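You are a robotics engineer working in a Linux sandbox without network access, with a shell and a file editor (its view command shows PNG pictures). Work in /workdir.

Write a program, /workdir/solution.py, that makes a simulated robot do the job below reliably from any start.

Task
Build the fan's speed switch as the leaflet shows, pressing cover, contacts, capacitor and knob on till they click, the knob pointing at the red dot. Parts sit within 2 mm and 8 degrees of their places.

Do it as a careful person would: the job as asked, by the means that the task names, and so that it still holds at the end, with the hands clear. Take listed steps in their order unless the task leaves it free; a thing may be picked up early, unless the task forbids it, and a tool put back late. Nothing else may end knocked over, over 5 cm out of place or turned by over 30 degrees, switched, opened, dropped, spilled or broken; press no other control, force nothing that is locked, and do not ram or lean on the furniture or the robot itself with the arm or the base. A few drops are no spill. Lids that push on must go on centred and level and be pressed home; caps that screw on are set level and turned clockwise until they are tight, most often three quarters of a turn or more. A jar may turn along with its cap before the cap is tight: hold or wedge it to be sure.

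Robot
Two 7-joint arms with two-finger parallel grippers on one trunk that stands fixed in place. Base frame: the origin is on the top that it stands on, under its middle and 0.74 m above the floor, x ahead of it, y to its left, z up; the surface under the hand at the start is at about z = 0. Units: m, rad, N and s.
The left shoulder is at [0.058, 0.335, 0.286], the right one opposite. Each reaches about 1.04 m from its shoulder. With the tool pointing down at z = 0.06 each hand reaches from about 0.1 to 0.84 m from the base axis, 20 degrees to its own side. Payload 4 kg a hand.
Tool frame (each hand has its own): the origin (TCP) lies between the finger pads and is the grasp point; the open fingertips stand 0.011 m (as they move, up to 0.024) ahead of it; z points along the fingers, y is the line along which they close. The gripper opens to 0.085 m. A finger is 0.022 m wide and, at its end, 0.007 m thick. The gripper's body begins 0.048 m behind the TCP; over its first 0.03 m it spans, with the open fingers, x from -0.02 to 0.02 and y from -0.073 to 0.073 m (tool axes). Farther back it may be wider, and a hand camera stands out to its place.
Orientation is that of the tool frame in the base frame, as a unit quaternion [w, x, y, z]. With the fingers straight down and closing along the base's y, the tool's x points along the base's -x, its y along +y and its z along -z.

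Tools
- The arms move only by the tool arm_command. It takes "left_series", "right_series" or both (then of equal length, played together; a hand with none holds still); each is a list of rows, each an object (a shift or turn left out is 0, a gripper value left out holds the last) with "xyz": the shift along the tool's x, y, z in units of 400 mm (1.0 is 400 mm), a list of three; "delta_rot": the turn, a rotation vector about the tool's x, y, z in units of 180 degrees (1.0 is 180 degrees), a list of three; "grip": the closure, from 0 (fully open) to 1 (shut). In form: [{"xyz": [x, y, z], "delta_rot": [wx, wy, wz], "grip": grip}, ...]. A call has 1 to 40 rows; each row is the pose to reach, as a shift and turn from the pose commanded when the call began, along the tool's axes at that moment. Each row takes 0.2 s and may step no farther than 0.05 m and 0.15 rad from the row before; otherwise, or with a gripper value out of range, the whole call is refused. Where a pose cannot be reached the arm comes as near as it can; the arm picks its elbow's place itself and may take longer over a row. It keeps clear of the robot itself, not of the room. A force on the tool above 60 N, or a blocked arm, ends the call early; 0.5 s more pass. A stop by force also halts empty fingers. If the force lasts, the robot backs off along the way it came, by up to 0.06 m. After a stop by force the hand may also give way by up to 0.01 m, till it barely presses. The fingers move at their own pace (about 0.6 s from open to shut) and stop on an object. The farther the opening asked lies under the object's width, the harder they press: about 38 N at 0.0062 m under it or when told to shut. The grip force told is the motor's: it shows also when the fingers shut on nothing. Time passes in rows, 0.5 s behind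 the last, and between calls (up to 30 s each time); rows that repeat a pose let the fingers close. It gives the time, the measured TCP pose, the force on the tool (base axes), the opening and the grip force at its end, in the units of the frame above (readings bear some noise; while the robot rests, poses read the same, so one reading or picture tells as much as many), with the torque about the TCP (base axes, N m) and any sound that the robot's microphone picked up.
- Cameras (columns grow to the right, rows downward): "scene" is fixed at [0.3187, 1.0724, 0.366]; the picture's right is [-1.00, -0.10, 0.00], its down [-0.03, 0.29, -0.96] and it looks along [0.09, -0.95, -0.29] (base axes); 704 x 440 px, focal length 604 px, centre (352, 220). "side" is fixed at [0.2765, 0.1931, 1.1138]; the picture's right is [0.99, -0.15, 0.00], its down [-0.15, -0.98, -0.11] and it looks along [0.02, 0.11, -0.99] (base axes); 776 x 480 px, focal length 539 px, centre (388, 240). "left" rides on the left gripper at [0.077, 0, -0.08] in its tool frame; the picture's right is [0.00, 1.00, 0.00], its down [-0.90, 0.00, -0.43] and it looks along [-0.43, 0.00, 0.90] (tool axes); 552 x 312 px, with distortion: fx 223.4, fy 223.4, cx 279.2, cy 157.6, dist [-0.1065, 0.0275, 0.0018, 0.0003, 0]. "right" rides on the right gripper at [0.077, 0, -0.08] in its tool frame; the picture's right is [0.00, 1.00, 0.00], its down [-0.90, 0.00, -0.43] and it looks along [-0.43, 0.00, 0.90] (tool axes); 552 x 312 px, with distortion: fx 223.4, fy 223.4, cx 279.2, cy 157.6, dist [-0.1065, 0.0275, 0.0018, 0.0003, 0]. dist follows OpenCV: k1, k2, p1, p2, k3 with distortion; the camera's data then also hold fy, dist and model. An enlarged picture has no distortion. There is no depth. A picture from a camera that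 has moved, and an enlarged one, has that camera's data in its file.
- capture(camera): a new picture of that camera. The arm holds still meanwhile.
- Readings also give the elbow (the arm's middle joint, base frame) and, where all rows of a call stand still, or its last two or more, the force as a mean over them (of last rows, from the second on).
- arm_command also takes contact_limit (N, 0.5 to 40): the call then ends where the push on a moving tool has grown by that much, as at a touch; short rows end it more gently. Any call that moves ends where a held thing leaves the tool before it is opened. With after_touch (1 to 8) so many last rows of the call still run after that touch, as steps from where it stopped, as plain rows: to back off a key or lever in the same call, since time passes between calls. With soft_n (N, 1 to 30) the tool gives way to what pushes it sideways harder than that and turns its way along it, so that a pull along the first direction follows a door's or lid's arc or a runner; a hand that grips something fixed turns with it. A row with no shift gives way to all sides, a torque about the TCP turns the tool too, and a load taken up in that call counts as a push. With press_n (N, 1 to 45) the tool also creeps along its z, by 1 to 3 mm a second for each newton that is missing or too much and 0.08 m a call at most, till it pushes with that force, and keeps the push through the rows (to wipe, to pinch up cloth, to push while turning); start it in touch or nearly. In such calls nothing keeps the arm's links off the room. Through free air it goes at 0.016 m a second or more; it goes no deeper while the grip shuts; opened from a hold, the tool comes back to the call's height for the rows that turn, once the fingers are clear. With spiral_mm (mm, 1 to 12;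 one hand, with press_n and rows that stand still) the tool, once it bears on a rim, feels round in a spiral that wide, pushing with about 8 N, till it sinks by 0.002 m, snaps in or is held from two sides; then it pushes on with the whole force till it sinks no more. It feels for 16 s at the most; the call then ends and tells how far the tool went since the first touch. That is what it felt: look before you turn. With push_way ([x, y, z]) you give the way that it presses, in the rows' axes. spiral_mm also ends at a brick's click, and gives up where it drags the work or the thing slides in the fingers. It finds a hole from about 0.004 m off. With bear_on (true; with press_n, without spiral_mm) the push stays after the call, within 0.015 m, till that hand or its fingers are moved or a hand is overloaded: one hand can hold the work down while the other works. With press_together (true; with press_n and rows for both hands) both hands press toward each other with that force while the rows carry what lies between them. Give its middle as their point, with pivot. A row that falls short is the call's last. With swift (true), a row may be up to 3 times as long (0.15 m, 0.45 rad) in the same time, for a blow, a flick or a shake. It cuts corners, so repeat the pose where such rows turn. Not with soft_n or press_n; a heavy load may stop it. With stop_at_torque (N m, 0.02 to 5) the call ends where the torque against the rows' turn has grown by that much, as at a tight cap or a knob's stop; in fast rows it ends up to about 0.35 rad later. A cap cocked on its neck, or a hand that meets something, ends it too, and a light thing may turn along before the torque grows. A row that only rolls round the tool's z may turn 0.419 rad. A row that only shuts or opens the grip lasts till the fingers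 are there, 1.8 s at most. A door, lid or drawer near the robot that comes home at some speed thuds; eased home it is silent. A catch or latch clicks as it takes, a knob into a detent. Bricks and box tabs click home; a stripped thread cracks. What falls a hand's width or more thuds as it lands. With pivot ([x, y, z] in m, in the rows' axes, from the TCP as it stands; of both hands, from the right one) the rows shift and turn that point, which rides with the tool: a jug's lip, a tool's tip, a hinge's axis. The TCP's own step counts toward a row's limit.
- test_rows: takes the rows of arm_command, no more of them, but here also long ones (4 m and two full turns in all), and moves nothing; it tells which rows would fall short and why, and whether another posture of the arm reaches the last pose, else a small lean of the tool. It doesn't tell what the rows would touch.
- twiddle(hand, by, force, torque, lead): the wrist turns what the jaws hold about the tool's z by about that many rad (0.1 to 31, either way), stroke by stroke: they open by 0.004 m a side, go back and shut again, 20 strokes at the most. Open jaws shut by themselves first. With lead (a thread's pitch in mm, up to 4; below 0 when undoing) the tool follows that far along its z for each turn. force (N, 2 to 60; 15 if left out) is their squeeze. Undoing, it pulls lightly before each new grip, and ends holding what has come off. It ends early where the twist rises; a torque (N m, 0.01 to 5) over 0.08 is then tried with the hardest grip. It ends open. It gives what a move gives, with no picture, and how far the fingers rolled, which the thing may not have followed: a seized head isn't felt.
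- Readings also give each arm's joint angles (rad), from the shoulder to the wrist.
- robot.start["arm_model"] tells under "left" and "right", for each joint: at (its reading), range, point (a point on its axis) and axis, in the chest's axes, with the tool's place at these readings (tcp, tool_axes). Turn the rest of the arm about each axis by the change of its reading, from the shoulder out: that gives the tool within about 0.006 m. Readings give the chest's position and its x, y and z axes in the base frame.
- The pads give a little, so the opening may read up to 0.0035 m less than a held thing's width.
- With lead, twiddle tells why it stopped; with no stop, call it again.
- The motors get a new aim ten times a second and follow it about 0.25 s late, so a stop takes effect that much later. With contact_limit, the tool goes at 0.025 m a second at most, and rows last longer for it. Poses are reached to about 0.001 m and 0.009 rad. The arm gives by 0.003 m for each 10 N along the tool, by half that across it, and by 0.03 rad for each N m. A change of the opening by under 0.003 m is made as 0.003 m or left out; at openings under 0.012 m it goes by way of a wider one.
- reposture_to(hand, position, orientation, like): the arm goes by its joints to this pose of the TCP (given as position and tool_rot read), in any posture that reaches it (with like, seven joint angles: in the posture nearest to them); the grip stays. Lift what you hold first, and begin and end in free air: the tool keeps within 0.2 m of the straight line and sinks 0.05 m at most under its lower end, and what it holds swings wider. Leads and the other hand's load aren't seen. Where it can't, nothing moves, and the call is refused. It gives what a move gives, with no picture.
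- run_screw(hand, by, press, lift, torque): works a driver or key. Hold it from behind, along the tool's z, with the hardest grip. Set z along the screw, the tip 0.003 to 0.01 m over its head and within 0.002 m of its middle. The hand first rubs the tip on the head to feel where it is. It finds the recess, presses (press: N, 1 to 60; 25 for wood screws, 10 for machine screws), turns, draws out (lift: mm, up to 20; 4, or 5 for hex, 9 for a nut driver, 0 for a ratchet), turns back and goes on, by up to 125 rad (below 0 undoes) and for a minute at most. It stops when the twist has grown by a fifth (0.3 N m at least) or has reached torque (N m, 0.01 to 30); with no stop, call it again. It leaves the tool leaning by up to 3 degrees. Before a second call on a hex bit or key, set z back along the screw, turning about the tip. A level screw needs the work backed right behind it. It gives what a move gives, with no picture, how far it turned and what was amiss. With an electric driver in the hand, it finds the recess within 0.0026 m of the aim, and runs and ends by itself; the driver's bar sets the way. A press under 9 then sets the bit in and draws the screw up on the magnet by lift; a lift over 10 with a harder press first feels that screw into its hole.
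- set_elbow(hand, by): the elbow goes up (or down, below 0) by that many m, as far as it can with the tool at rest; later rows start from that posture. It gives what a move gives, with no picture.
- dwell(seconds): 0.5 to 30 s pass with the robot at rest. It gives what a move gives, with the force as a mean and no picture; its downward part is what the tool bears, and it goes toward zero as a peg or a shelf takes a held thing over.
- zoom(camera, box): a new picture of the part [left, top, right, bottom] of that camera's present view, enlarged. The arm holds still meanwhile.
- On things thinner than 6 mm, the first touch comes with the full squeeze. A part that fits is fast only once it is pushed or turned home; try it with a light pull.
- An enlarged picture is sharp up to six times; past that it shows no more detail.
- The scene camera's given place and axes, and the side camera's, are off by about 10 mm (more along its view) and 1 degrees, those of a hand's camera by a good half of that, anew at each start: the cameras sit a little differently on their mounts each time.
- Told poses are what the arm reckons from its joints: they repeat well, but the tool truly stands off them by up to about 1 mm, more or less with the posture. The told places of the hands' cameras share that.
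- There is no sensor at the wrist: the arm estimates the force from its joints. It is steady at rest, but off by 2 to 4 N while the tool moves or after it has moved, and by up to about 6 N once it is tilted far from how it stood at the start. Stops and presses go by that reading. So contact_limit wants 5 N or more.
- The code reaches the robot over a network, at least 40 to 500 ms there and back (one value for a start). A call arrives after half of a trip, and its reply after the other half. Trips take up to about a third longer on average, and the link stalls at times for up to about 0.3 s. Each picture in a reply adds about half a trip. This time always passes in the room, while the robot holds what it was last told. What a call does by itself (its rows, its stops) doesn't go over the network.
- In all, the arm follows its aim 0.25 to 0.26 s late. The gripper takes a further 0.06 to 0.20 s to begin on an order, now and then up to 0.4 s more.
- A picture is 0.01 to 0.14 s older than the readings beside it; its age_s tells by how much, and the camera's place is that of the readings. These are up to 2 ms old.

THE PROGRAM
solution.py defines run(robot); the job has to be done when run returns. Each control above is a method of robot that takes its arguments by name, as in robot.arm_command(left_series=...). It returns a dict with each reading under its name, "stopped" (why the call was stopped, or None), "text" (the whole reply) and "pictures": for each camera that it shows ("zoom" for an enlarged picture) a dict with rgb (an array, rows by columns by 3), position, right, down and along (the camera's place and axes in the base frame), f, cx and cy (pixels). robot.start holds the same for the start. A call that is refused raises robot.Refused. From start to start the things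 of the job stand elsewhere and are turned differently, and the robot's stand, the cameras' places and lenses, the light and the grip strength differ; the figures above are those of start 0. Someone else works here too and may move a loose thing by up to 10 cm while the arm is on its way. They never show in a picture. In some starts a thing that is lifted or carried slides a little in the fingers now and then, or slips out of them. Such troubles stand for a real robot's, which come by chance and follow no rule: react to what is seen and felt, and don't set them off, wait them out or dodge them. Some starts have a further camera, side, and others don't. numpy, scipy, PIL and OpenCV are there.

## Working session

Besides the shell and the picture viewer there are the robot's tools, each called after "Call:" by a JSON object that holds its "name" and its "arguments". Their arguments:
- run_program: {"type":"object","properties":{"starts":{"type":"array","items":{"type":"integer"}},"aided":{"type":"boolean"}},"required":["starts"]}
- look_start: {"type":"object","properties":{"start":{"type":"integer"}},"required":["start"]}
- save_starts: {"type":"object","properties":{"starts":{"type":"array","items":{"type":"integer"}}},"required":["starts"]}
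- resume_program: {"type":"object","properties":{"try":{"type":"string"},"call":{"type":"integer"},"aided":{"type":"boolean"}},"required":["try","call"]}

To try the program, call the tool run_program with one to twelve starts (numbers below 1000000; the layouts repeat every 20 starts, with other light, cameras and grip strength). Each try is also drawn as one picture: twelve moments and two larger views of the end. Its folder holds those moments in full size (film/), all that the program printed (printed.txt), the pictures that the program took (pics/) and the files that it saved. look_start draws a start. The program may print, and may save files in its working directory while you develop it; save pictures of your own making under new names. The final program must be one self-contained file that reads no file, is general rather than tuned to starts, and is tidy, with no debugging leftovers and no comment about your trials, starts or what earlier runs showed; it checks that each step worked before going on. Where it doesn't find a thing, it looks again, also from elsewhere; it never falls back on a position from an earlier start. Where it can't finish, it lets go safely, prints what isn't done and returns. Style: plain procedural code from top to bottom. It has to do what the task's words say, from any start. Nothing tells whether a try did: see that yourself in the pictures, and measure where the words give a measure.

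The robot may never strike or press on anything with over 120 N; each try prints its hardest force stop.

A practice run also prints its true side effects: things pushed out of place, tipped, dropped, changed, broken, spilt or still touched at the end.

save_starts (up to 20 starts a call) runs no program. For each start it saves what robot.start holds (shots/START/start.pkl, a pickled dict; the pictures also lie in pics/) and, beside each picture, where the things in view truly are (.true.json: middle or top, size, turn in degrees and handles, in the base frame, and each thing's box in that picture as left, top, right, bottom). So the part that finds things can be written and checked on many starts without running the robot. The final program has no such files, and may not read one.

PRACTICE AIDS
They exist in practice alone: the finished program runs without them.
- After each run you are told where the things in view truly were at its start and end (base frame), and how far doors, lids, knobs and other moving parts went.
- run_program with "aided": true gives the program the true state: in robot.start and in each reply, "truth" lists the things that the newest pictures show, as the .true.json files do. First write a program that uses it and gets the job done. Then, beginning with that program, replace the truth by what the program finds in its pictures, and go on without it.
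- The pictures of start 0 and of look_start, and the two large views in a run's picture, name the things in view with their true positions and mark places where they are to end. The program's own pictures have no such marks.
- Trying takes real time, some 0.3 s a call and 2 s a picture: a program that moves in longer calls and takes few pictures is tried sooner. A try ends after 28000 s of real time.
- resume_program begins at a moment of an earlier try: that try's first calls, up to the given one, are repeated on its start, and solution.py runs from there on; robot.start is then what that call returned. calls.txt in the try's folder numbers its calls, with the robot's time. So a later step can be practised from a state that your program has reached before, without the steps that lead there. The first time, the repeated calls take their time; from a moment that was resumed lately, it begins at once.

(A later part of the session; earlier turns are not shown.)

```bash
cd /workdir && cat src/p50_arm.py src/p55_cameras.py src/p60_room.py
```

```text
# ---------------------------------------------------------------- the arms

HANDS = ('left', 'right')
UPPER_ARM, FOREARM, WRIST_TO_TCP, SHOULDER_HEIGHT = 0.4208, 0.3143, 0.3095, 0.286
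FULL_OPENING, TOOL_GIVE, JOINT_STIFFNESS = 0.085, 0.34 * MM, 1500
DOWN = np.diag([-1.0, 1.0, -1.0])
CAMERA_BODY, WRIST = (0.08, 0, -0.085), (0, 0, -WRIST_TO_TCP)
CLEAR_HEIGHT, WAITING_REACH, WAITING_HEIGHT = 0.075, 0.27, 0.2

now = {}


class Trouble(Exception):
    """Something that keeps the present attempt from going on."""


def begin(robot):
    now.clear()
    now.update(robot=robot, hand=None, held=None, snapped=False, placed=[], loose=[], lost={kind: [] for kind in KINDS},
               calibrated=set(), aim={}, settled={}, base={}, lens={}, mount={}, tone={})
    for hand in HANDS:
        take_reading(hand, robot.start)
        now['base'][hand] = np.array(robot.start['arm_model'][hand]['point'][0][:2])
        now['lens'][hand] = robot.start['pictures'][hand]
        now['mount'][hand] = inverse(tool_pose(hand)) @ told_pose(now['lens'][hand])
        now['tone'][hand] = np.log(TRAY_COLOUR)


def ask(control, **arguments):
    """Calls one of the robot's controls, and listens for a part that snaps in."""
    try:
        reply = getattr(now['robot'], control)(**arguments)
    except now['robot'].Refused as refusal:
        raise Trouble('%s was refused: %s' % (control, refusal))
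    now['snapped'] |= any(line.startswith('heard') and ('snap' in line or 'click' in line)
                          for line in reply['text'].split('\n'))
    return reply


def take_reading(hand, reading):
    """Notes a reply after which the commanded pose is the measured one."""
    now['reading'] = reading
    now['aim'][hand], now['settled'][hand] = tool_pose(hand), 0


def other(hand):
    return HANDS[1 - HANDS.index(hand)]


def tool_pose(hand):
    w, x, y, z = now['reading'][hand + '_tool_rot']
    return pose(now['reading'][hand + '_position'], Rotation.from_quat([x, y, z, w]).as_matrix())


def opening(hand):
    return now['reading'][hand + '_opening']


def held_things(hand):
    return [(KINDS[now['held']['kind']]['shape'], tool_pose(hand) @ now['held']['hold'])] if now['held'] else []


def hanging(hand):
    """How far the fingers, or the part in them, reach under the TCP."""
    lows = [apply(T, shape['edges'])[..., 2].min() for shape, T in held_things(hand)]
    return max([0.025] + [tool_pose(hand)[2, 3] - low for low in lows])


def pointing_down(position, heading, lean=(0, 0)):
    """The tool down, with its camera looking toward the heading; lean is a turn about the base's x and y."""
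    return pose(position, turn((*lean, 0)) @ turn((0, 0, heading)) @ DOWN)


def heading_of(T):
    return yaw_of(T[:3, :3] @ DOWN)


def lean_of(T):
    return turn_of(T[:3, :3] @ DOWN @ turn((0, 0, -heading_of(T))))[:2]


def wrist_of(T):
    return apply(T, WRIST)


def bearing(hand, position):
    """Distance and direction of a place from the arm's base."""
    x, y = np.asarray(position)[:2] - now['base'][hand]
    return np.hypot(x, y), np.arctan2(y, x)


def around(hand, distance, direction):
    return now['base'][hand] + distance * np.array([np.cos(direction), np.sin(direction)])


def wrist_roll(hand, T):
    return wrap(heading_of(T) - bearing(hand, wrist_of(T))[1] - np.pi)


def stretch(hand, T):
    """The distance from the shoulder to the wrist."""
    return np.linalg.norm(wrist_of(T) - (*now['base'][hand], SHOULDER_HEIGHT))


def elbow_up(hand, T):
    """The joint angles that hold an upright tool at T with the elbow straight up."""
    out, direction = bearing(hand, wrist_of(T))
    elbow = np.arccos(min(1.0, (stretch(hand, T) ** 2 - UPPER_ARM ** 2 - FOREARM ** 2) / (2 * UPPER_ARM * FOREARM)))
    shoulder = (np.arctan2(out, wrist_of(T)[2] - SHOULDER_HEIGHT)
                - np.arctan2(FOREARM * np.sin(elbow), UPPER_ARM + FOREARM * np.cos(elbow)))
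    sign = -1 if hand == 'left' else 1
    return np.array([sign * direction, shoulder, 0, elbow, 0, np.pi - shoulder - elbow, sign * wrist_roll(hand, T)])


def upright_elbow(hand, T):
    """Where that elbow stands."""
    shoulder = elbow_up(hand, T)[1]
    return np.r_[around(hand, UPPER_ARM * np.sin(shoulder), bearing(hand, wrist_of(T))[1]),
                 SHOULDER_HEIGHT + UPPER_ARM * np.cos(shoulder)]


def depth_on_bench(point):
    """How far a point lies behind the middle of the work, toward the leaflet and the wall."""
    return apply(inverse(now['bench']), (point[0], point[1], 0))[1]


def near_shelf(elbow):
    """How far a raised elbow stands behind the middle of the work. Soon behind it begins the shelf on the wall."""
    return depth_on_bench(elbow) if elbow[2] > 0.58 else -1.0


def rows_to(hand, poses):
    """Rows that lead through the poses. Their turns count on past half a circle."""
    rows, last = [], np.zeros(3)
    for T in poses:
        shift, vector = difference(now['aim'][hand], T).reshape(2, 3)
        last = min((vector + k * 2 * np.pi * unit(vector) for k in (0, -1, 1)), key=lambda v: np.linalg.norm(v - last))
        rows.append({'xyz': (shift / 0.4).tolist(), 'delta_rot': (last / np.pi).tolist()})
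    return rows


def send(hand, poses, gap=None, touching=False, **options):
    """Plays the poses as rows, with the fingers at gap. Tells why the call stopped, if it did."""
    rows = rows_to(hand, poses)
    if gap is not None:
        rows[0]['grip'] = float(np.clip(1 - gap / FULL_OPENING, 0, 1))
    now['reading'] = reading = ask('arm_command', **{hand + '_series': rows}, **options)
    error = difference(poses[-1], tool_pose(hand))
    if reading['stopped'] or 'press_n' in options:
        take_reading(hand, reading)
    elif touching:
        now['aim'][hand] = poses[-1]
    else:
        # The commanded pose isn't told, and the joints move in small steps: average it from the readings.
        strayed = np.linalg.norm(error[:3]) > 2.5 * MM or np.linalg.norm(error[3:]) > 0.02
        now['settled'][hand] = 1 if strayed else min(now['settled'][hand] + 1, 10)
        now['aim'][hand] = nudged(poses[-1], error / now['settled'][hand])
    return reading['stopped']


def line(start, goal, pace=0.03):
    step = difference(start, goal)
    count = int(max(np.linalg.norm(step[:3]) / pace, np.linalg.norm(step[3:]) / 0.12)) + 1
    return [nudged(start, step * (i + 1) / count) for i in range(count)]


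def slide(hand, goal, pace=0.02, **options):
    """A short straight move."""
    return send(hand, line(now['aim'][hand], goal, pace) + [goal], **options)


def feel_down(hand, goal, force, pace=0.005):
    """Goes over the goal and down to it, or until the push has grown by the force. Tells whether it was stopped."""
    over = raised(goal, now['aim'][hand][2, 3] - goal[2, 3])
    poses = line(now['aim'][hand], over, 0.005) + [over]
    poses += line(over, goal, max(pace, (over - goal)[2, 3] / 25)) + [goal]
    stopped = send(hand, poses, contact_limit=force, touching=True)
    if stopped:
        now['aim'][hand] = raised(goal, tool_pose(hand)[2, 3] - goal[2, 3])
    return bool(stopped)


def give(hand):
    """How the tool gives way to each newton from below: upward, and outward as the shoulder and the elbow yield."""
    levers = tool_pose(hand)[:3, 3] - np.array([(*now['base'][hand], SHOULDER_HEIGHT), now['reading'][hand + '_elbow']])
    return TOOL_GIVE * UP + np.cross(np.cross(levers, UP), levers).sum(0) / JOINT_STIFFNESS


def load(hand):
    return max(0.0, now['reading'][hand + '_ft_force'][2])


def press(hand, force, way, **options):
    """Creeps the given way till the tool pushes with the force."""
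    T = now['aim'][hand]
    if not send(hand, [T] * 5, press_n=force, push_way=(unit(way) @ T[:3, :3]).tolist(), **options):
        now['aim'][hand] = shifted(now['aim'][hand], -give(hand) * load(hand))


def set_fingers(hand, gap, touching=False):
    send(hand, [now['aim'][hand]] * 2, gap=gap, touching=touching)


def lift_clear(hand):
    T = now['aim'][hand]
    if T[2, 3] < CLEAR_HEIGHT + hanging(hand) - 2 * MM:
        slide(hand, raised(T, CLEAR_HEIGHT + hanging(hand) - T[2, 3]), 0.01)


def kept_off(point, centre, distance):
    """The shift that takes a point out to at least that distance from an upright axis."""
    away = np.r_[point[:2] - centre, 0]
    return max(0.0, distance - np.linalg.norm(away)) * unit(away)


def swing(hand, start, goal):
    """The way between two poses that keeps off the robot's columns and within the wrist's range of roll."""
    stations = [np.r_[T[:3, 3], lean_of(T), wrist_roll(hand, T)] for T in (start, goal)]
    length = max(np.linalg.norm((goal - start)[:2, 3]), 0.1 * abs(stations[1][5] - stations[0][5]))
    guards = [(point, centre, ample) for point, ample in (((0, 0, 0), 0.19), (CAMERA_BODY, 0.16))
              for centre in (np.zeros(2), now['base'][other(hand)])] + [(WRIST, now['base'][hand], 0.26)]
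    directions = [bearing(hand, end)[1] for end in stations]
    if np.ptp(directions) > 2:
        stations.insert(1, np.r_[around(hand, 0.35, np.mean(directions)), np.mean(stations, 0)[2:]])

    def pose_of(values):
        direction = bearing(hand, wrist_of(pointing_down(values[:3], 0, values[3:5])))[1]
        return pointing_down(values[:3], direction + np.pi + values[5], values[3:5])

    def pose_at(share):
        values = np.array([np.interp(share, np.linspace(0, 1, len(stations)), row) for row in np.transpose(stations)])
        for point, centre, ample in guards:
            first, last = [np.linalg.norm(apply(T, point)[:2] - centre) for T in (start, goal)]
            least = min(ample, first + 0.5 * length * share, last + 0.5 * length * (1 - share))
            values[:3] += kept_off(apply(pose_of(values), point), centre, least)
        return pose_of(values)

    shares = np.linspace(0, 1, 41)
    samples = [pose_at(share) for share in shares]
    steps = np.array([difference(A, B) for A, B in zip(samples, samples[1:])])
    rows = np.maximum(np.linalg.norm(steps[:, :3], axis=1) / 0.035, np.linalg.norm(steps[:, 3:], axis=1) / 0.13)
    rows = np.r_[0, np.cumsum(rows + 1e-6)]
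    return [pose_at(share) for share in np.interp(np.linspace(0, rows[-1], int(rows[-1]) + 2)[1:], rows, shares)]


def route(hand, start, goal):
    """Up and across to over the goal."""
    over = [raised(T, max(0.0, CLEAR_HEIGHT + hanging(hand) - T[2, 3])) for T in (start, goal)]
    up = line(start, over[0], 0.02) + [over[0]] if over[0][2, 3] > start[2, 3] else []
    return up + swing(hand, *over)


def reachable(hand, *goals):
    """Whether the arm could go to these poses, one after the other."""
    poses, start = [], now['aim'][hand]
    for goal in goals:
        way = route(hand, start, goal)
        poses += way[::-(len(way) // 18 + 1)][::-1] + [goal]
        start = goal
    try:
        return 'every row is in reach' in ask('test_rows', **{hand + '_series': rows_to(hand, poses)})['text']
    except Trouble:
        return False


def elbow_aside(hand):
    """How far the elbow stands out of the upright plane through the shoulder and the wrist."""
    out, direction = bearing(hand, now['reading'][hand + '_elbow'])
    return abs(out * np.sin(direction - bearing(hand, wrist_of(tool_pose(hand)))[1]))


def move_elbow(hand, height):
    by = height - now['reading'][hand + '_elbow'][2]
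    take_reading(hand, ask('set_elbow', hand=hand, by=by))


def travel(hand, goal, gap=None):
    """Goes to the goal, or to a clear height over it. Keeps the elbow upright: aside it would meet the furniture."""
    poses = route(hand, now['aim'][hand], goal)
    rows = 6 if max(near_shelf(upright_elbow(hand, T)) for T in poses) > -0.03 else 13
    for part in np.array_split(np.array(poses), len(poses) // rows + 1):
        if send(hand, [*part, part[-1]], gap=gap):
            raise Trouble('a move was stopped: %s' % now['reading']['stopped'])
        if np.linalg.norm(difference(part[-1], tool_pose(hand))[:3]) > 5 * MM:
            raise Trouble('the %s arm does not reach its goal' % hand)
        elbow = now['reading'][hand + '_elbow']
        if elbow_aside(hand) > 0.07 or near_shelf(elbow) > max(0.0, near_shelf(upright_elbow(hand, part[-1]))) + 0.012:
            move_elbow(hand, elbow[2] + 0.1)


def stand_upright(hand):
    """Takes the posture with the elbow straight up, where the tool stands."""
    T = now['aim'][hand]
    T = pointing_down(T[:3, 3], bearing(hand, T[:3, 3])[1] + np.pi + np.clip(wrist_roll(hand, T), -2.5, 2.5))
    if abs(elbow_up(hand, T) - now['reading'][hand + '_joint angles']).max() > 0.5:
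        x, y, z, w = Rotation.from_matrix(T[:3, :3]).as_quat().tolist()
        take_reading(hand, ask('reposture_to', hand=hand, position=T[:3, 3].tolist(), orientation=[w, x, y, z],
                               like=elbow_up(hand, T).tolist()))
        if now['reading']['stopped']:
            raise Trouble('the %s elbow could not be raised' % hand)


# ---------------------------------------------------------------- the cameras

MOSAIC_CELL = 0.45 * MM


def told_pose(picture):
    axes = np.stack([picture['right'], picture['down'], picture['along']], 1)
    return pose(picture['position'], Rotation.from_matrix(axes).as_matrix())


def fixed_views(pictures):
    return [view_of(picture, told_pose(picture)) for picture in pictures]


def hand_view(hand, picture):
    """A hand camera's picture, with the tool's pose, the camera's corrected pose and the fingers in it."""
    tool = tool_pose(hand)
    view = view_of(picture, tool @ now['mount'][hand])
    view.update({'tool': tool, 'fingers': (finger_shape(opening(hand), 0.4), tool), 'tray tone': now['tone'][hand]})
    return view


def wide_view(hand):
    view = hand_view(hand, ask('capture', camera=hand)['pictures'][hand])
    if tray_tone(view) is not None:
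        now['tone'][hand] = view['tray tone'] = tray_tone(view)
    return view


def lens_pixels(hand, points):
    """Where points fall in the hand camera's plain picture, and that picture's size."""
    lens = now['lens'][hand]
    q = apply(inverse(tool_pose(hand) @ now['mount'][hand]), points)
    xy = q[:, :2] / np.maximum(q[:, 2:], 0.01)
    r2 = np.minimum((xy ** 2).sum(1, keepdims=True), 2)
    k1, k2 = lens.get('dist', (0, 0))[:2]
    size = np.array(lens['rgb'].shape[1::-1])
    return np.clip(lens['f'] * xy * (1 + k1 * r2 + k2 * r2 ** 2) + (lens['cx'], lens['cy']), 0, size), size


def enlarged(hand, middle, half, size):
    middle = np.clip(middle, half, size - half)
    edges = np.r_[middle - half, middle + half].round().astype(int).tolist()
    return hand_view(hand, ask('zoom', camera=hand, box=edges)['pictures']['zoom'])


def look_at(hand, points, margin):
    """An enlarged picture from the hand's camera that shows the points with a margin round them."""
    padded = np.asarray(points)[:, None] + margin * np.r_[np.eye(3), -np.eye(3)]
    pixels, size = lens_pixels(hand, padded.reshape(-1, 3))
    low, high = pixels.min(0), pixels.max(0)
    return enlarged(hand, (low + high) / 2, size / 2 * np.clip(((high - low) / size).max(), 1 / 6, 0.98), size)


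def mosaic(hand, centre, half):
    """A sharp view straight down on a square of the table, pieced together from enlarged pictures."""
    cell, enlargement = MOSAIC_CELL, 2.5
    pixels, size = lens_pixels(hand, level_grid(centre, half, half / 4, 0).reshape(-1, 3))
    low, high, reach = pixels.min(0), pixels.max(0), size / 2 / enlargement
    counts = np.ceil(np.maximum(high - low - 2 * reach, 0) / (1.85 * reach)).astype(int) + 1
    columns, rows = [np.linspace(low[k] + reach[k], high[k] - reach[k], counts[k]) for k in (0, 1)]
    pieces = [enlarged(hand, np.array([u, v]), reach, size) for u in columns for v in rows]
    floor = level_grid(centre, half, cell, 0)
    total, weights = 0, 1e-6
    for piece in pieces:
        spots = project(piece, floor)[0]
        weight = np.clip(np.minimum(spots - 2, piece['size'] - 3 - spots).min(-1, keepdims=True), 0, 20)
        total, weights = total + weight * colours_at({**piece, 'tones': piece['rgb']}, floor), weights + weight
    eye = pieces[0]['camera'][:3, 3]
    flat = {'rgb': (total / weights).astype(np.uint8), 'f': eye[2] / cell,
            'cx': (eye[1] - floor[0, 0, 1]) / cell + 0.5, 'cy': (eye[0] - floor[0, 0, 0]) / cell + 0.5}
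    view = view_of(flat, pose(eye, [[0, 1, 0], [1, 0, 0], [0, 0, -1]]))
    view.update({key: pieces[0][key] for key in ('tool', 'fingers', 'tray tone')}, shown=weights[..., 0] > 1)
    return view


# ---------------------------------------------------------------- room for the arms

def has_room(hand):
    """Whether the arm stands in front of the work. Behind it, the wall and its shelf leave the elbow no room."""
    return depth_on_bench(now['base'][hand]) < 0


def camera_room(T):
    """The distance from the hand's camera to the nearest of the robot's three columns."""
    return np.linalg.norm(np.array([(0, 0), *now['base'].values()]) - apply(T, CAMERA_BODY)[:2], axis=1).min()


def within_reach(hand, T):
    """A first test of a pose: the arm's stretch, the wrist's roll, and room for the camera and the elbow."""
    return (0.249 < stretch(hand, T) < 0.725 and abs(wrist_roll(hand, T)) < 2.75 and camera_room(T) > 0.09
            and near_shelf(upright_elbow(hand, T)) < 0.04)


def near_leaflet(T):
    """How deep the hand reaches into the space that is left to the leaflet, which leans back behind the foot."""
    corners = apply(inverse(now['bench']) @ T, [(0.105, 0, -0.06), (0, 0.06, 0.01), (0, -0.06, 0.01)])
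    x, y, z = corners.T
    return max(0.0, np.minimum(y - 0.15 - 0.7 * z, 0.3 - abs(x)).max())


def forearm_room(hand, T):
    """The distance from the other arm's column to this arm, seen from above."""
    return np.linalg.norm(np.linspace(now['base'][hand], wrist_of(T)[:2], 30) - now['base'][other(hand)], axis=1).min()


def crowding(hand, T):
    """A cost for coming near to the leaflet, the shelf or the robot's columns."""
    return (near_leaflet(T) / (2 * MM) + max(0.0, near_shelf(upright_elbow(hand, T))) / (6 * MM)
            + max(0.0, 0.145 - camera_room(T)) / (10 * MM) + max(0.0, 0.11 - forearm_room(hand, T)) / (3 * MM))


def effort(hand, start, goal):
    """A measure of how long a move takes."""
    return max(np.linalg.norm(goal[:2, 3] - start[:2, 3]) / 0.25, abs(wrist_roll(hand, goal) - wrist_roll(hand, start)))


def draw_in(hand):
    """Takes the tool from its start to just ahead of its shoulder. An elbow that stands aside is kept from rising."""
    start, inward = now['aim'][hand], 1 if hand == 'right' else -1
    wrist = now['reading'][hand + '_joint angles'][6]
    heading = heading_of(start) - bearing(hand, start[:3, 3])[1] + inward * (0.17 + np.clip(wrist, -2, 2) - wrist)
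    goal = pointing_down((*around(hand, WAITING_REACH, inward * 0.17), WAITING_HEIGHT), heading)
    if elbow_aside(hand) < 0.08:
        slide(hand, goal, 0.03)
        return
    height = now['reading'][hand + '_elbow'][2]
    for T in line(start, goal):
        if slide(hand, T, 0.04, contact_limit=20):
            raise Trouble('the %s arm met something on its way in' % hand)
        if now['reading'][hand + '_elbow'][2] > height + 0.008:
            move_elbow(hand, height)


def out_of_the_way(hand, position, slack=0.0):
    """Whether an arm with its tool at this position points away from the work."""
    arm = np.linspace(now['base'][hand], position[:2], 12)
    return all(np.linalg.norm(arm - place[:2], axis=1).min() > min(0.26, 0.94 * bearing(hand, place)[0]) - slack
               for place in (now['foot'][:3, 3], *now['trays']))


def park(hand):
    """Swings an arm outward till it is out of the other's way. One that has no room only lifts its elbow."""
    start = now['aim'][hand]
    if not has_room(hand) and elbow_aside(hand) > 0.08:
        move_elbow(hand, 0.625)
    if not has_room(hand) or out_of_the_way(hand, start[:3, 3], 0.02):
        return
    if hand not in now['calibrated']:
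        stand_upright(hand)
    for direction in np.arange(0, 2.0, 0.05) * (1 if hand == 'left' else -1):
        position = (*around(hand, WAITING_REACH, direction), WAITING_HEIGHT)
        if out_of_the_way(hand, position):
            break
    roll = np.clip(wrist_roll(hand, now['aim'][hand]), -2, 2)
    travel(hand, pointing_down(position, direction + np.pi + roll))
    stand_upright(hand)


def go_over(hand, place, height=0.17, gap=None, dislike=lambda heading: 0):
    """Brings the hand's camera over a place, with a heading that isn't disliked."""
    options = []
    for shift in grid((0.12, 0, 0), (0, 0.12, 0), 0.03):
        for heading in yaw_of(now['foot']) + ALL_ROUND:
            T = pointing_down((*(place[:2] + shift[:2]), height), heading)
            if within_reach(hand, T) and not near_leaflet(T):
                ahead, aside = T[:2, :2].T @ shift[:2]
                cost = np.hypot(ahead - 0.02, 0.6 * aside) / 0.02 + effort(hand, now['aim'][hand], T)
                options.append((cost + crowding(hand, T) + 8 * dislike(heading), T))
    options.sort(key=lambda option: option[0])
    for _, T in options[:4] + options[4::12]:
        if reachable(hand, T):
            travel(hand, T, gap)
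            return
    raise Trouble('the %s arm finds no place to look from' % hand)


def elsewhere(*headings):
    """A dislike of these headings."""
    return lambda heading: sum((1 + np.cos(heading - old)) ** 2 / 2 for old in headings)
```

```bash
cd /workdir && cat src/p70_foot.py src/p75_find.py src/p80_loose.py
```

```text
# ---------------------------------------------------------------- finding the foot

def box_corners(T, width, depth, bottom, top):
    return apply(T, np.array(list(product((-width / 2, width / 2), (-depth / 2, depth / 2), (bottom, top)))) * MM)


def fitting_corners(foot):
    return box_corners(foot, 165, 125, DECK, DECK + 10) + apply(pose(rotation=foot[:3, :3]), (0, 0.01, 0))


def seat_of(step):
    """The part's place, in the foot's axes. The knob's pointer, along its -y, is to point at the red dot."""
    return upright(*np.array(step['place']) * MM, now['dot'] + np.pi / 2 if step['kind'] == 'knob' else 0)


def placed_things(foot, but=None):
    return [(KINDS[step['kind']]['shape'], foot @ seat_of(step)) for step in now['placed'] if step != but]


def at_depths(view, guesses, count, step=0.005):
    """The guesses, and each of them nearer to the camera and farther from it by up to count steps."""
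    ray = unit(guesses[0][:3, 3] - view['camera'][:3, 3])
    return [shifted(T, k * step * ray) for T in guesses for k in sorted(range(-count, count + 1), key=abs)]


def search_foot(hand):
    """Looks for the foot in the hand camera's whole picture. Gives its pose, or None."""
    sure, rough = rough_foot([wide_view(hand)])
    if sure < 0.2:
        return None
    view = look_at(hand, box_corners(rough, 200, 200, 0, DECK), 0.02)
    shape = joined(FOOT, *[moved(*thing) for thing in placed_things(np.eye(4))])
    guesses = [upright(*rough[:2, 3], 0, yaw) for yaw in np.arange(0, 2 * np.pi, 0.07)]
    guesses = at_depths(view, guesses, 0 if hand in now['calibrated'] else 1, 0.012)
    T, quality = locate(view, shape, guesses, grid((0.045, 0, 0), (0, 0.045, 0), 3 * MM), 3 * MM,
                        (0.01, 0.01, 0.01, 0.02, 0.02, 0.05), [view['fingers'], *held_things(hand)])
    return T if quality > 0.45 else None


def find_foot(hand):
    """Finds the foot with the hand's camera: from over the place where it is thought to be, then from round there."""
    for shift in ((0, 0), (0, -0.08), (-0.18, 0), (0.18, 0), (-0.3, -0.08), (0.3, -0.08)):
        try:
            go_over(hand, apply(now['foot'], (*shift, 0)), gap=None if now['held'] else FULL_OPENING)
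        except Trouble:
            continue
        T = search_foot(hand)
        if T is not None:
            now['foot'] = upright(*T[:2, 3], 0, yaw_of(T))
            return
    raise Trouble('the fan foot is not to be seen')


def solve_mount(hand, sightings):
    """Finds how the camera sits on the hand, and the foot on the table. Tells whether the sightings agree on that."""
    marks = box_corners(np.eye(4), 140, 110, DECK, POST_TOP)

    def misfits(x):
        foot = now['foot'] @ upright(x[6], x[7], 0, x[8])
        errors = [x[:6] / (0.02, 0.02, 0.02, 0.03, 0.03, 0.03)]
        for view, T in sightings:
            corrected = {**view, 'camera': nudged(view['camera'], x[:6])}
            errors.append((project(corrected, apply(foot, marks))[0] - project(view, apply(T, marks))[0]).ravel())
        return np.concatenate(errors)

    fit = least_squares(misfits, np.zeros(9), x_scale=0.001, loss='soft_l1')
    if np.sqrt(np.mean(fit.fun[6:] ** 2)) > 1.5:
        return False
    now['mount'][hand] = nudged(now['mount'][hand], fit.x[:6])
    now['foot'] = now['foot'] @ upright(fit.x[6], fit.x[7], 0, fit.x[8])
    now['calibrated'].add(hand)
    return True


def find_red_dot(sightings):
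    """The direction from the knob's shaft to the red dot, in the foot's axes."""
    direction = toward_red(sightings, (*DIAL, DECK), range(21, 27))
    if direction is None:
        raise Trouble('the red dot is not to be seen')
    return direction


def calibrate(hand):
    """Measures the camera's true place on the hand by looking at the foot from all round. Gives those sightings."""
    for attempt in range(3):
        find_foot(hand)
        middle = apply(now['foot'], (0, -0.01 * attempt, 0.14))
        sign = np.sign(wrist_roll(hand, now['aim'][hand])) or 1
        sightings = []
        for roll in sign * np.array([2.2, 0.75, -0.75, -2.2]):
            goal = pointing_down(middle, bearing(hand, middle)[1] + np.pi + roll)
            if not reachable(hand, goal):
                continue
            travel(hand, goal)
            view = look_at(hand, fitting_corners(now['foot']), 0.015)
            others = [view['fingers'], *placed_things(now['foot'])]
            guesses = at_depths(view, [turned(now['foot'], yaw) for yaw in np.arange(-2, 3) * 0.017], 5)
            T, quality = locate(view, FOOT, guesses, grid((0.036, 0, 0), (0, 0.036, 0), 1.5 * MM), 1.5 * MM,
                                (0.01, 0.01, 0.01, 0.02, 0.02, 0.03), others)
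            T, quality = refine(view, FITTINGS, T, T, (0.01, 0.01, 0.01, 0.03, 0.03, 0.03),
                                [view['fingers'], *placed_things(T)], (3, 3, 2, 2, 1.5, 1.5, 1.5), 900)
            if quality > 0.55:
                sightings.append((view, T))
        if len(sightings) >= 3 and solve_mount(hand, sightings):
            return sightings
    raise Trouble('the %s camera could not be calibrated' % hand)


def take_over(hand):
    """Makes this hand the working one."""
    if now['hand'] != hand:
        park(other(hand))
        now['hand'] = hand
    if hand not in now['calibrated']:
        stand_upright(hand)
        sightings = calibrate(hand)
        if 'dot' not in now:
            now['dot'] = find_red_dot(sightings)


def note_bench(T):
    """Notes the middle of the work, with x along the wall and y toward it. The trays are expected left and right."""
    now.update(bench=T, trays=[apply(T, (side * TRAY_DISTANCE, TRAY_DEPTH, 0)) for side in (-1, 1)])


def find_trays(hand):
    """Looks at both trays from high over the foot. The line between them runs along the wall."""
    go_over(hand, now['foot'][:3, 3], 0.26, dislike=lambda heading: 2 * abs(np.cos(heading - yaw_of(now['bench']))))
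    view = wide_view(hand)
    for i, place in enumerate(now['trays']):
        floor = level_grid(place, 0.2, 0.005, TRAY_FLOOR)
        share = share_within(colour_is('green', colours_at(view, floor)), 0.125 / 0.005)
        if share.max() > 0.3:
            now['trays'][i] = floor[share > 0.95 * share.max()].mean(0)
    x, y, _ = now['trays'][1] - now['trays'][0]
    now['bench'] = upright(*np.mean(now['trays'], 0)[:2], 0, np.arctan2(y, x)) @ pose((0, -TRAY_DEPTH, 0))


def nearest_hand(place):
    return min(HANDS, key=lambda hand: bearing(hand, place)[0])


def set_out(robot):
    """Finds the work, first roughly and then from near, and brings the arms to where they can begin."""
    pictures = list(robot.start['pictures'].values())
    sure, bench = rough_foot(fixed_views(pictures))
    draw_in(other(nearest_hand(bench[:3, 3])))
    draw_in(nearest_hand(bench[:3, 3]))
    if sure < 1:
        pictures += [ask('capture', camera=name)['pictures'][name] for name in robot.start['pictures']]
        sure, bench = rough_foot(fixed_views(pictures))
    if sure < 0.05:
        raise Trouble('the fan foot is not to be seen')
    now['hand'] = hand = nearest_hand(bench[:3, 3])
    if apply(inverse(bench), (*now['base'][hand] / 2, 0))[1] > 0:
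        bench = turned(bench, np.pi)
    note_bench(bench)
    now['foot'] = bench
    stand_upright(hand)
    find_foot(hand)
    agree = np.cos(yaw_of(bench) - yaw_of(now['foot'])) > 0.9
    note_bench(pose(now['foot'][:3, 3], (bench if agree else now['foot'])[:3, :3]))
    take_over(hand)
    find_trays(hand)
    park(other(hand))
    now['unseen'] = now['trays'][::-1]


# ---------------------------------------------------------------- finding the loose parts

ON_GROUND = (3 * MM, 3 * MM, 0.3 * MM, 0.001, 0.001, 0.05)


def corners_of(kind, T):
    width, depth, height = KINDS[kind]['size']
    return box_corners(T, width, depth, 0, height)


def thing(part):
    return KINDS[part['kind']]['shape'], part['pose']


def wanted(kind):
    """How many parts of this kind have yet to go on the foot."""
    return sum(step['kind'] == kind for step in STEPS if step not in now['placed'])


def tint_agreement(view, mask, part, blind):
    """How well the mask of its tints fills a part's outline and ends there (0 to 1)."""
    away = distance_to(silhouette(view, [thing(part)])) * MOSAIC_CELL
    inside, outside = away == 0, (away > 2 * MM) & (away < 5 * MM) & ~blind
    overhang = distance_to(mask | blind)[inside].max() * MOSAIC_CELL
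    if not outside.any() or blind[inside].mean() > 0.15 or overhang > 9.5 * MM:
        return 0.0
    return min(1.0, mask[inside].mean() / 0.55) * (1 - mask[outside].mean())


def ground_level(view, tints, patch):
    """The height of what a patch of a mosaic lies on: a tray, the table or the foot. None for anything else."""
    away = distance_to(patch) * MOSAIC_CELL
    ring = (away > 1 * MM) & (away < 8 * MM)
    middle = on_plane(view, np.argwhere(patch).mean(0)[::-1], DECK * MM)
    on_foot = abs(apply(inverse(now['foot']), middle)[:2]).max() < 0.1
    levels = {'green': TRAY_FLOOR, 'wood': 0.0, **({'teal': DECK * MM} if on_foot else {})}
    tint = max(levels, key=lambda tint: tints[tint][ring].sum())
    return levels[tint] if tints[tint][ring].mean() > 0.25 else None


def patches(mask):
    """The patches of a mask that are wider than mere fringes."""
    for operation, size in ((cv2.MORPH_CLOSE, 5), (cv2.MORPH_OPEN, 7)):
        disc = cv2.getStructuringElement(cv2.MORPH_ELLIPSE, (size, size))
        mask = cv2.morphologyEx(mask.astype(np.uint8), operation, disc)
    count, labels, stats, _ = cv2.connectedComponentsWithStats(mask)
    return [labels == i for i in range(1, count) if stats[i, cv2.CC_STAT_AREA] > 100]


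def fit_patch(view, kind, patch, level):
    """Poses of a part of this kind on a patch, with their qualities."""
    if level is None:
        return []
    shape, size, period = [KINDS[kind][key] for key in ('shape', 'size', 'period')]
    spots = on_plane(view, np.argwhere(patch)[:, ::-1], level + size[2] / 2 * MM)[:, :2]
    middle = (spots.min(0) + spots.max(0)) / 2
    share = patch.sum() / max(1, silhouette(view, [(shape, upright(*middle, level, 0))]).sum())
    if not 0.2 < share < 4:
        return []
    span = np.maximum(np.ptp(spots, axis=0) - min(size[:2]) * MM, 0) / 2 + 6 * MM
    if max(size) > 100:
        span = np.minimum(span, 20 * MM)
    yaws = np.linspace(0, period, int(period * max(size[:2]) / 1.8) + 1, endpoint=False)
    guesses, shifts = [upright(*middle, level, yaw) for yaw in yaws], grid((span[0], 0, 0), (0, span[1], 0), 1.2 * MM)
    return fits_of(view, shape, guesses, shifts, 1.2 * MM, ON_GROUND, [view['fingers']], 12 if max(size) > 100 else 4)


def parts_in(view):
    """The loose parts that a mosaic shows, the surest first."""
    built = [(FITTINGS, now['foot']), *placed_things(now['foot'])]
    blind = (distance_to(silhouette(view, [view['fingers'], *built])) < 5) | ~view['shown']
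    tints, candidates, parts = tint_masks(view), [], []
    for kind in filter(wanted, KINDS):
        mask = np.any([tints[tint] for tint in KINDS[kind]['tints'].split()], 0) & ~blind
        for patch in patches(mask):
            for T, quality in fit_patch(view, kind, patch, ground_level(view, tints, patch)):
                if quality > 0.35 and in_picture(view, project(view, corners_of(kind, T))[0], 0).all():
                    part = {'kind': kind, 'pose': pointed(view, kind, T)}
                    candidates.append({**part, 'score': quality * tint_agreement(view, mask, part, blind)})
    for part in sorted(candidates, key=lambda part: -part['score']):
        outline, taken = silhouette(view, [thing(part)]), silhouette(view, map(thing, parts))
        if (part['score'] > 0.36 and (outline & taken).sum() < 0.4 * outline.sum()
                and sum(known['kind'] == part['kind'] for known in parts) < wanted(part['kind'])):
            parts.append(part)
    return parts


def hand_for(place):
    """The hand that is to look at a place: the working one, unless the other reaches it better."""
    def awkward(hand):
        return max(0.0, abs(bearing(hand, place)[0] - 0.42) - 0.18) + 0.02 * (hand != now['hand'])
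    return min(filter(has_room, HANDS), key=awkward, default=now['hand'])


def survey(place, *shunned):
    """Looks at a square of the table, and notes the loose parts that lie there now."""
    hand, half = hand_for(place), 0.15
    take_over(hand)
    go_over(hand, place, gap=FULL_OPENING, dislike=elsewhere(*shunned))
    found = parts_in(mosaic(hand, place, half))
    now['loose'] = found + [part for part in now['loose'] if abs(part['pose'][:2, 3] - place[:2]).max() > half - 0.02
                            and all(np.linalg.norm(part['pose'][:2, 3] - new['pose'][:2, 3]) > 0.01 for new in found)]


def lies_on_foot(part):
    return part['pose'][2, 3] > DECK / 2 * MM


def best_known(kind, least):
    """The surest loose part of this kind, or first one that lies on the foot; None if none scores enough."""
    known = [part for part in now['loose'] if part['kind'] == kind and part['score'] > least]
    if not known:
        return None
    part = max(known, key=lambda part: part['score'] + lies_on_foot(part))
    if KINDS[kind]['period'] == np.pi and np.cos(yaw_of(part['pose']) - yaw_of(now['bench'])) < 0:
        part['pose'] = turned(part['pose'], np.pi)
    return part


def find_part(kind):
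    """A loose part of this kind, or None. Looks where something is expected, then all round from other sides."""
    while now['lost'][kind] or (now['unseen'] and not best_known(kind, 0.46)):
        survey((now['lost'][kind] or now['unseen']).pop())
    ring = [apply(now['bench'], (x, y, 0)) for y in (0, -0.18, 0.12) for x in (0, -0.22, 0.22, -0.42, 0.42)]
    for place in [*now['trays'], *ring]:
        if best_known(kind, 0):
            break
        try:
            survey(place, heading_of(now['aim'][now['hand']]))
        except Trouble:
            continue
    return best_known(kind, 0)


def forget(part):
    now['loose'] = [known for known in now['loose'] if known is not part]


def sight_part(hand, part, span):
    """Measures a loose part from where the hand stands. Along a long part, the search is wider."""
    kind, T = part['kind'], part['pose']
    along = span * (1 + KINDS[kind]['size'][0] / 60) * T[:3, 0]
    view = look_at(hand, np.r_[corners_of(kind, T) + along, corners_of(kind, T) - along], span)
    guesses = [turned(T, yaw) for yaw in (0, -0.02, 0.02, -0.04, 0.04, -0.06, 0.06)]
    T, quality = locate(view, KINDS[kind]['shape'], guesses, grid(along, span * T[:3, 1], 0.6 * MM), 0.6 * MM,
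                        ON_GROUND, [view['fingers'], (FITTINGS, now['foot']), *placed_things(now['foot'])])
    if quality < 0.42:
        raise Trouble('the %s is not where it was' % kind)
    part['pose'] = pointed(view, kind, T)
```

```bash
cd /workdir && cat src/p85_pick.py src/p90_fit.py src/p95_run.py
```

```text
# ---------------------------------------------------------------- picking a part up

PITCHES, SLANTS = np.arange(-5, 6) * 0.11, (0, -0.12, 0.12, -0.24, 0.24)


def tips_at(height, heading, pitch, gap):
    """The tool with the lowest edge of its fingertips at a height over the origin, pitched about the closing line."""
    R = turn((0, 0, heading)) @ DOWN @ turn((0, pitch, 0))
    return pose((height + 7 * MM * abs(np.sin(pitch))) * UP - finger_reach(gap) * R[:, 2], R)


def points_of(things):
    edges = np.concatenate([apply(T, shape['edges']) for shape, T in things])
    return np.linspace(edges[:, 0], edges[:, 1], 10).reshape(-1, 3)


def finger_room(T, gap, points):
    """How far the fingers at this gap stay from the points; below zero if they are in their way."""
    x, y, z = apply(inverse(T), points).T
    up = finger_reach(gap) - z
    back = gap / 2 + np.interp(up, np.array([3, 8, 26, 70]) * MM, np.array([6.6, 13.7, 13.8, 29]) * MM)
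    return np.max([abs(x) - 11 * MM, gap / 2 - abs(y), abs(y) - back, -up], 0).min(initial=0.1)


def ways_to(poses, cost, **details):
    """For each arm that may reach these poses, an option with the details and its cost."""
    return [dict(details, hand=hand, poses=poses, cost=cost + 4 * (hand != now['hand'])
                 + sum(crowding(hand, T) + 0.3 * abs(wrist_roll(hand, T)) for T in poses))
            for hand in HANDS if has_room(hand) and all(within_reach(hand, T) for T in poses)]


def choose(options, purpose):
    """The cheapest option that an arm can carry out. That arm takes over."""
    options = sorted(options, key=lambda option: option['cost'])
    for batch in (options[:6], options[6:24], options[24::3]):
        for option in sorted(batch, key=lambda option: option['hand'] != batch[0]['hand']):
            take_over(option['hand'])
            if reachable(option['hand'], *option['poses']):
                return option
    raise Trouble('no arm can reach to %s' % purpose)


def slanted(grip, slant, kind):
    """The grip leant sideways. Closing there, the fingers tip the part onto one edge and so square it to them."""
    hinge = pose((0, 0, kind['tip'] * MM))
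    T = hinge @ pose(rotation=turn(slant * np.cross(grip[:3, 1], UP))) @ inverse(hinge) @ grip
    return raised(T, abs(slant) * kind['width'] / 2 * MM)


def grip_options(part, step, tried):
    """The ways to take a part from where it lies to its place."""
    kind, goal = KINDS[part['kind']], now['foot'] @ seat_of(step)
    built = [(FITTINGS, now['foot']), *placed_things(now['foot'])]
    near = [thing(known) for known in now['loose'] if known is not part] + built
    near, built = [points[np.linalg.norm(points - T[:3, 3], axis=1) < 0.08]
                   for points, T in ((points_of(near), part['pose']), (points_of(built), goal))]
    yaws = (0,) if kind['period'] else ALL_ROUND
    slants = SLANTS if kind['period'] and not lies_on_foot(part) else (0,)
    width, options = kind['width'] * MM, []
    for yaw, heading, pitch, slant in product(yaws, kind['grips'], PITCHES, slants):
        grip = tips_at(kind['tip'] * MM, heading, pitch, width)
        approach = slanted(grip, slant, kind)
        start, end = turned(part['pose'], yaw) @ approach, goal @ grip
        gap = max((width + 12 * MM, width + 6 * MM), key=lambda gap: min(finger_room(start, gap, near), 2 * MM))
        rooms = np.array([finger_room(start, gap, near), finger_room(end, width + step['release'] * MM, built)])
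        cost = (12 * abs(pitch) + 35 * abs(slant) + 3 * np.maximum(2 - rooms / MM, 0).sum()
                + sum(4 * max(0.0, start[:3, 0] @ old[:3, 0]) for old in tried))
        options += ways_to([start, end], cost, yaw=yaw, grip=grip, approach=approach, gap=gap)
    return options


def holds(hand):
    """Whether the fingers are still held apart by the part."""
    return abs(opening(hand) - KINDS[now['held']['kind']]['width'] * MM) < 1.6 * MM


def pick_up(part, step, tried):
    """Takes the part in the fingers, and notes how it sits there."""
    option = choose(grip_options(part, step, tried), 'take the %s to its place' % part['kind'])
    hand = option['hand']
    part['pose'] = turned(part['pose'], option['yaw'])
    forget(part)
    now['lost'][part['kind']].append(part['pose'][:3, 3])
    tried.append(option['poses'][0])
    travel(hand, option['poses'][0], option['gap'])
    tried.pop()
    sight_part(hand, part, 5 * MM)
    start = part['pose'] @ option['approach']
    if feel_down(hand, start, 10):
        tried.append(start)
        raise Trouble('the fingers met something on their way down to the %s' % part['kind'])
    sight_part(hand, part, 2.5 * MM)
    offset = (inverse(tool_pose(hand)) @ part['pose'] - inverse(option['approach']))[:3, 3]
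    hold = shifted(inverse(option['grip']), offset * (1, 0, 1))
    set_fingers(hand, 0, touching=True)
    now['held'] = dict(kind=part['kind'], hold=hold, source=start @ hold)
    if not holds(hand):
        tried.append(start)
        now['held'] = None
        set_fingers(hand, option['gap'], touching=True)
        raise Trouble('the fingers did not get hold of the %s' % part['kind'])
    now['lost'][part['kind']].pop()


def let_go(hand, by):
    now['held'] = None
    set_fingers(hand, opening(hand) + by, touching=True)
    lift_clear(hand)


def put_back(hand):
    """Sets the held part down where it was taken from."""
    source = now['held']['source'] @ inverse(now['held']['hold'])
    travel(hand, source)
    feel_down(hand, source, 8)
    now['lost'][now['held']['kind']].append(source[:3, 3])
    let_go(hand, 8 * MM)


# ---------------------------------------------------------------- setting a part in

TILTS = (-0.4, -0.28, -0.16, 0.16, 0.28, 0.4)


def hold_in(view, kind, hold, gap):
    """The held part's pose in a picture and its quality. The more it has sunk or swung, the better it has to fit."""
    shape, tool = KINDS[kind]['shape'], view['tool']
    gripped, pad = tool @ hold, tool @ pose((0, 0, finger_reach(gap) - 5 * MM))
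    fits = []
    for sunk, swings, spread in ((0, 0, 0.05 * MM), (1.2 * MM, 0, 0.6 * MM), (4 * MM, 10, 1 * MM)):
        guesses = [nudged(pad, (0, 0, 0, 0, 0.03 * k, 0)) @ inverse(pad) @ gripped for k in range(-swings, swings + 1)]
        shifts = grid(0.6 * MM * tool[:3, 0], 0.5 * MM * tool[:3, 1], 0.6 * MM)
        shifts = np.concatenate([shifts - z * UP for z in np.arange(0, 2 * sunk + 1e-6, 0.6 * MM)])
        turns = abs(hold[:3, :3].T) @ (0.02, 0.03 if swings else 0.003, 0.02)
        spreads = np.r_[0.5 * MM, 0.5 * MM, spread, turns]
        fits += fits_of(view, shape, guesses, shifts, 0.6 * MM, spreads, [view['fingers']])

    def merit(fit):
        change = difference(gripped, fit[0])
        swing = abs((hold[:3, :3] @ change[3:])[1])
        return fit[1] - min(0.13, 0.04 * np.linalg.norm(change[:3]) / MM) - min(0.15, swing)
    return max(fits, key=merit)


def sight_held(hand):
    """Measures how the part sits in the fingers."""
    held, kind = now['held'], now['held']['kind']
    view = look_at(hand, corners_of(kind, tool_pose(hand) @ held['hold']), 6 * MM)
    T, quality = hold_in(view, kind, held['hold'], opening(hand))
    if quality < 0.4:
        raise Trouble('the %s is not to be made out in the fingers' % kind)
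    held['hold'] = inverse(view['tool']) @ pointed(view, kind, T)


def sight_foot(hand, step, span):
    """Measures the foot round the step's place. Tells whether it still stands about where it did."""
    margin = (25 + 0.6 * max(KINDS[step['kind']]['size'])) * MM
    view = look_at(hand, apply(now['foot'], np.array([step['place'], (0, 0, DECK)]) * MM), margin)
    T, quality = locate(view, FITTINGS, [now['foot']], grid((span, 0, 0), (0, span, 0), 0.6 * MM), 0.6 * MM,
                        (2 * MM, 2 * MM, 1 * MM, 0.002, 0.002, 0.01),
                        [view['fingers'], *held_things(hand), *placed_things(now['foot'])])
    if quality > 0.5:
        now['foot'] = upright(*T[:3, 3], yaw_of(T))
    return quality > 0.5


def tool_for(step, height):
    """The tool's pose that brings the held part to a height (mm) over its place."""
    return raised(now['foot'] @ seat_of(step), height * MM) @ inverse(now['held']['hold'])


def is_guided(hand, step):
    """Whether the held part has gone far enough down, without being pushed aside."""
    error = (tool_pose(hand) - tool_for(step, step['guided']))[:3, 3]
    return now['snapped'] or (error[2] < 0 and np.linalg.norm(error[:2]) < 3.5 * MM)


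def hover(hand, step):
    """Carries the held part to just over its guide, and measures both there."""
    for _ in range(3):
        travel(hand, tool_for(step, step['entry'] + 12))
        if sight_foot(hand, step, 4 * MM):
            if feel_down(hand, tool_for(step, step['entry'] + 5), 10):
                lift_clear(hand)
                sight_held(hand)
                continue
            sight_held(hand)
            if sight_foot(hand, step, 2 * MM):
                return
        find_foot(hand)
    raise Trouble('the %s could not be brought over its place' % step['kind'])


def set_in(hand, step):
    """Lowers the held part onto its place, feeling for it if it catches on the rim, and lets go."""
    hover(hand, step)
    feel_down(hand, tool_for(step, -0.5), 10, 2.5 * MM)
    if not is_guided(hand, step):
        press(hand, 12, -UP, spiral_mm=2.5)
    if not is_guided(hand, step):
        raise Trouble('the %s does not go in' % step['kind'])
    let_go(hand, step['release'] * MM)


def sits_right(hand, step, height):
    """Whether a picture from where the hand stands shows the part in its place, at most a height (mm) over it.
    If it fits the picture clearly better beside its place, on its guide or tilted, that pose is noted."""
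    seat, kind = now['foot'] @ seat_of(step), step['kind']
    shape, view = KINDS[kind]['shape'], look_at(hand, corners_of(kind, seat), 8 * MM)
    others = [view['fingers'], (FITTINGS, now['foot']), *placed_things(now['foot'], but=step)]
    T, quality = locate(view, shape, [raised(seat, z * MM) for z in np.arange(0, height + 0.1, 0.7)], np.zeros((1, 3)),
                        0.5 * MM, (0.1 * MM, 0.1 * MM, 1 * MM, 0.02, 0.02, 0.05), others)
    guesses = [raised(seat, z * MM) for z in np.linspace(0, min(step['entry'], 14), 5)]
    guesses += [nudged(guesses[2], (0, 0, 0, *tilt * axis, 0)) for axis in np.eye(2) for tilt in TILTS]
    astray, better = locate(view, shape, guesses, grid(8 * MM * seat[:3, 0], 8 * MM * seat[:3, 1], 0.7 * MM), 0.7 * MM,
                            (1 * MM, 1 * MM, 1 * MM, 0.04, 0.04, 0.05), others)
    (here, depth), (there, _) = [project(view, corners_of(kind, P)) for P in (T, astray)]
    apart = (np.linalg.norm(there - here, axis=1) * depth).mean() / view['f']
    if better > max(0.55, quality + 0.1) and apart > 1.2 * MM:
        now['astray'] = astray
        return False
    error = abs(difference(seat, pointed(view, kind, T)))
    return quality > 0.42 and error[:2].max() < 1.5 * MM and error[2] < (height + 2) * MM and error[3:].max() < 0.12


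def look_from(step, dislike):
    """Takes the working hand's camera to another side of the step's place, and measures the foot from there."""
    hand = now['hand']
    go_over(hand, apply(now['foot'], seat_of(step)[:3, 3]), 0.1, FULL_OPENING, dislike)
    if not sight_foot(hand, step, 4 * MM):
        find_foot(hand)
        sight_foot(hand, step, 4 * MM)


def is_in_place(step, height):
    """Whether the part is seen in its place, from one side or from two more. The bar shows that only from its side."""
    hand, headings, now['astray'] = now['hand'], [], None
    if step['kind'] == 'latch bar':
        look_from(step, lambda heading: abs(np.cos(heading - yaw_of(now['foot']))))
    while not sits_right(hand, step, height):
        if len(headings) == 2:
            return False
        headings.append(heading_of(now['aim'][hand]))
        look_from(step, elsewhere(*headings))
    return True


def thumbs_on(step, heading, pitch):
    """The tool with its fingertips on the middle of the part's top, in the foot's axes."""
    T = tips_at(KINDS[step['kind']]['size'][2] * MM, heading, pitch, step['thumbs'] * MM)
    return seat_of(step) @ shifted(T, 7 * MM * np.sign(T[2, 0].round(2)) * T[:3, 0] * (1, 1, 0))


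def press_home(step):
    """Presses on the part's top with the fingertips, harder and harder, till it snaps in. False if no part is there."""
    options = []
    for heading in FRONT_AND_BACK if step['thumbs'] else FRONT_AND_BACK + SIDES:
        for pitch in PITCHES if heading in FRONT_AND_BACK else (0,):
            T = now['foot'] @ thumbs_on(step, heading, pitch)
            options += ways_to([T], 60 * abs(pitch) + effort(now['hand'], now['aim'][now['hand']], T),
                               thumbs=thumbs_on(step, heading, pitch))
    option = choose(options, 'press the %s home' % step['kind'])
    hand = option['hand']
    travel(hand, now['foot'] @ option['thumbs'], step['thumbs'] * MM)
    if not sight_foot(hand, step, 4 * MM):
        find_foot(hand)
        raise Trouble('the foot is not where it was')
    if not feel_down(hand, raised(now['foot'] @ option['thumbs'], -8 * MM), 7, 3.5 * MM):
        return False
    for force in (16, 26, 36, 45):
        if not now['snapped']:
            press(hand, force, -give(hand))
    if not now['snapped']:
        send(hand, [shifted(now['aim'][hand], -give(hand) * (55 - load(hand)))] * 4, touching=True)
    lift_clear(hand)
    if not now['snapped']:
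        raise Trouble('the %s does not snap in' % step['kind'])
    return True


def aim_knob(step):
    """Turns the knob, while it is still loose on its shaft, till it is seen to point at the red dot."""
    for _ in range(3):
        hand = now['hand']
        sight_foot(hand, step, 4 * MM)
        seat = now['foot'] @ seat_of(step)
        view = look_at(hand, corners_of('knob', seat), 8 * MM)
        T, quality = locate(view, KINDS['knob']['shape'], [raised(seat, z * MM) for z in range(step['guided'])],
                            np.zeros((1, 3)), 0.5 * MM, (0.3 * MM, 0.3 * MM, 1 * MM, 0.001, 0.001, 0.001),
                            [view['fingers']])
        if quality < 0.42 or abs(pointer_turn(view, T)) < 0.045 or now['snapped']:
            return
        pick_up(dict(kind='knob', pose=pointed(view, 'knob', T)), step, [])
        hand, hold = now['hand'], now['held']['hold']
        goal = upright(*(now['aim'][hand] @ hold)[:3, 3], yaw_of(seat)) @ inverse(hold)
        slide(hand, goal, touching=True, stop_at_torque=0.3)
        let_go(hand, step['release'] * MM)


# ---------------------------------------------------------------- the job

def clear_hand():
    """Lifts the working hand, and puts back what it still holds. What it has lost is looked for under it."""
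    hand = now['hand']
    for action in (lift_clear, put_back):
        if now['held'] and not holds(hand):
            now['lost'][now['held']['kind']].append(tool_pose(hand)[:3, 3])
            now['held'] = None
        if now['held'] or action is lift_clear:
            action(hand)


def make_fast(step):
    """Checks the part that was set in, and presses it home if it is to snap. False if it isn't in its place."""
    if 'thumbs' not in step:
        return is_in_place(step, 0)
    if step['kind'] == 'knob':
        aim_knob(step)
    return now['snapped'] or (is_in_place(step, step['guided']) and press_home(step))


def do_step(step):
    """Fetches the step's part, sets it in and presses it home; where something goes wrong, looks and tries anew."""
    kind, tried, now['snapped'] = step['kind'], [], False
    for _ in range(7):
        try:
            clear_hand()
            if step not in now['placed']:
                part = find_part(kind)
                if part is None:
                    break
                pick_up(part, step, tried)
                set_in(now['hand'], step)
                now['placed'].append(step)
            if make_fast(step):
                return
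            now['placed'].remove(step)
            if now['astray'] is None:
                now['lost'][kind].append(apply(now['foot'], seat_of(step)[:3, 3]))
            else:
                now['loose'].append(dict(kind=kind, pose=now['astray'], score=1.0))
            raise Trouble('the %s is not in its place' % kind)
        except Trouble as trouble:
            print('Trying again: %s.' % trouble)
    raise Trouble('the %s could not be found or fitted' % kind)


def parts_amiss():
    """Looks the finished switch over, from a height that leaves the hand clear of it. Names what doesn't sit right."""
    hand = now['hand']
    go_over(hand, now['foot'][:3, 3], 0.15, FULL_OPENING)
    sight_foot(hand, STEPS[-1], 4 * MM)
    return [step['kind'] for step in STEPS if step['kind'] not in ('latch bar', 'spring') and not is_in_place(step, 0)]


def withdraw():
    """Leaves the work with empty fingers. What can't be put back is set down under the hand."""
    hand = now['hand']
    try:
        clear_hand()
    except Trouble:
        if now['held']:
            feel_down(hand, raised(now['aim'][hand], hanging(hand) - now['aim'][hand][2, 3]), 8)
            let_go(hand, 8 * MM)
    slide(hand, raised(now['aim'][hand], max(0.0, WAITING_HEIGHT - now['aim'][hand][2, 3])))


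def run(robot):
    begin(robot)
    to_do = list(STEPS)
    try:
        set_out(robot)
        while to_do:
            do_step(to_do[0])
            del to_do[0]
        amiss = parts_amiss()
        print('Not seen in place at the end: %s.' % ', '.join(amiss) if amiss else 'The speed switch is built.')
    except Trouble as trouble:
        print('Stopped: %s. Not done: %s.' % (trouble, ', '.join(step['kind'] for step in to_do) or 'the last look'))
    try:
        if now['hand']:
            withdraw()
    except Trouble as trouble:
        print('The hand could not withdraw: %s.' % trouble)
```

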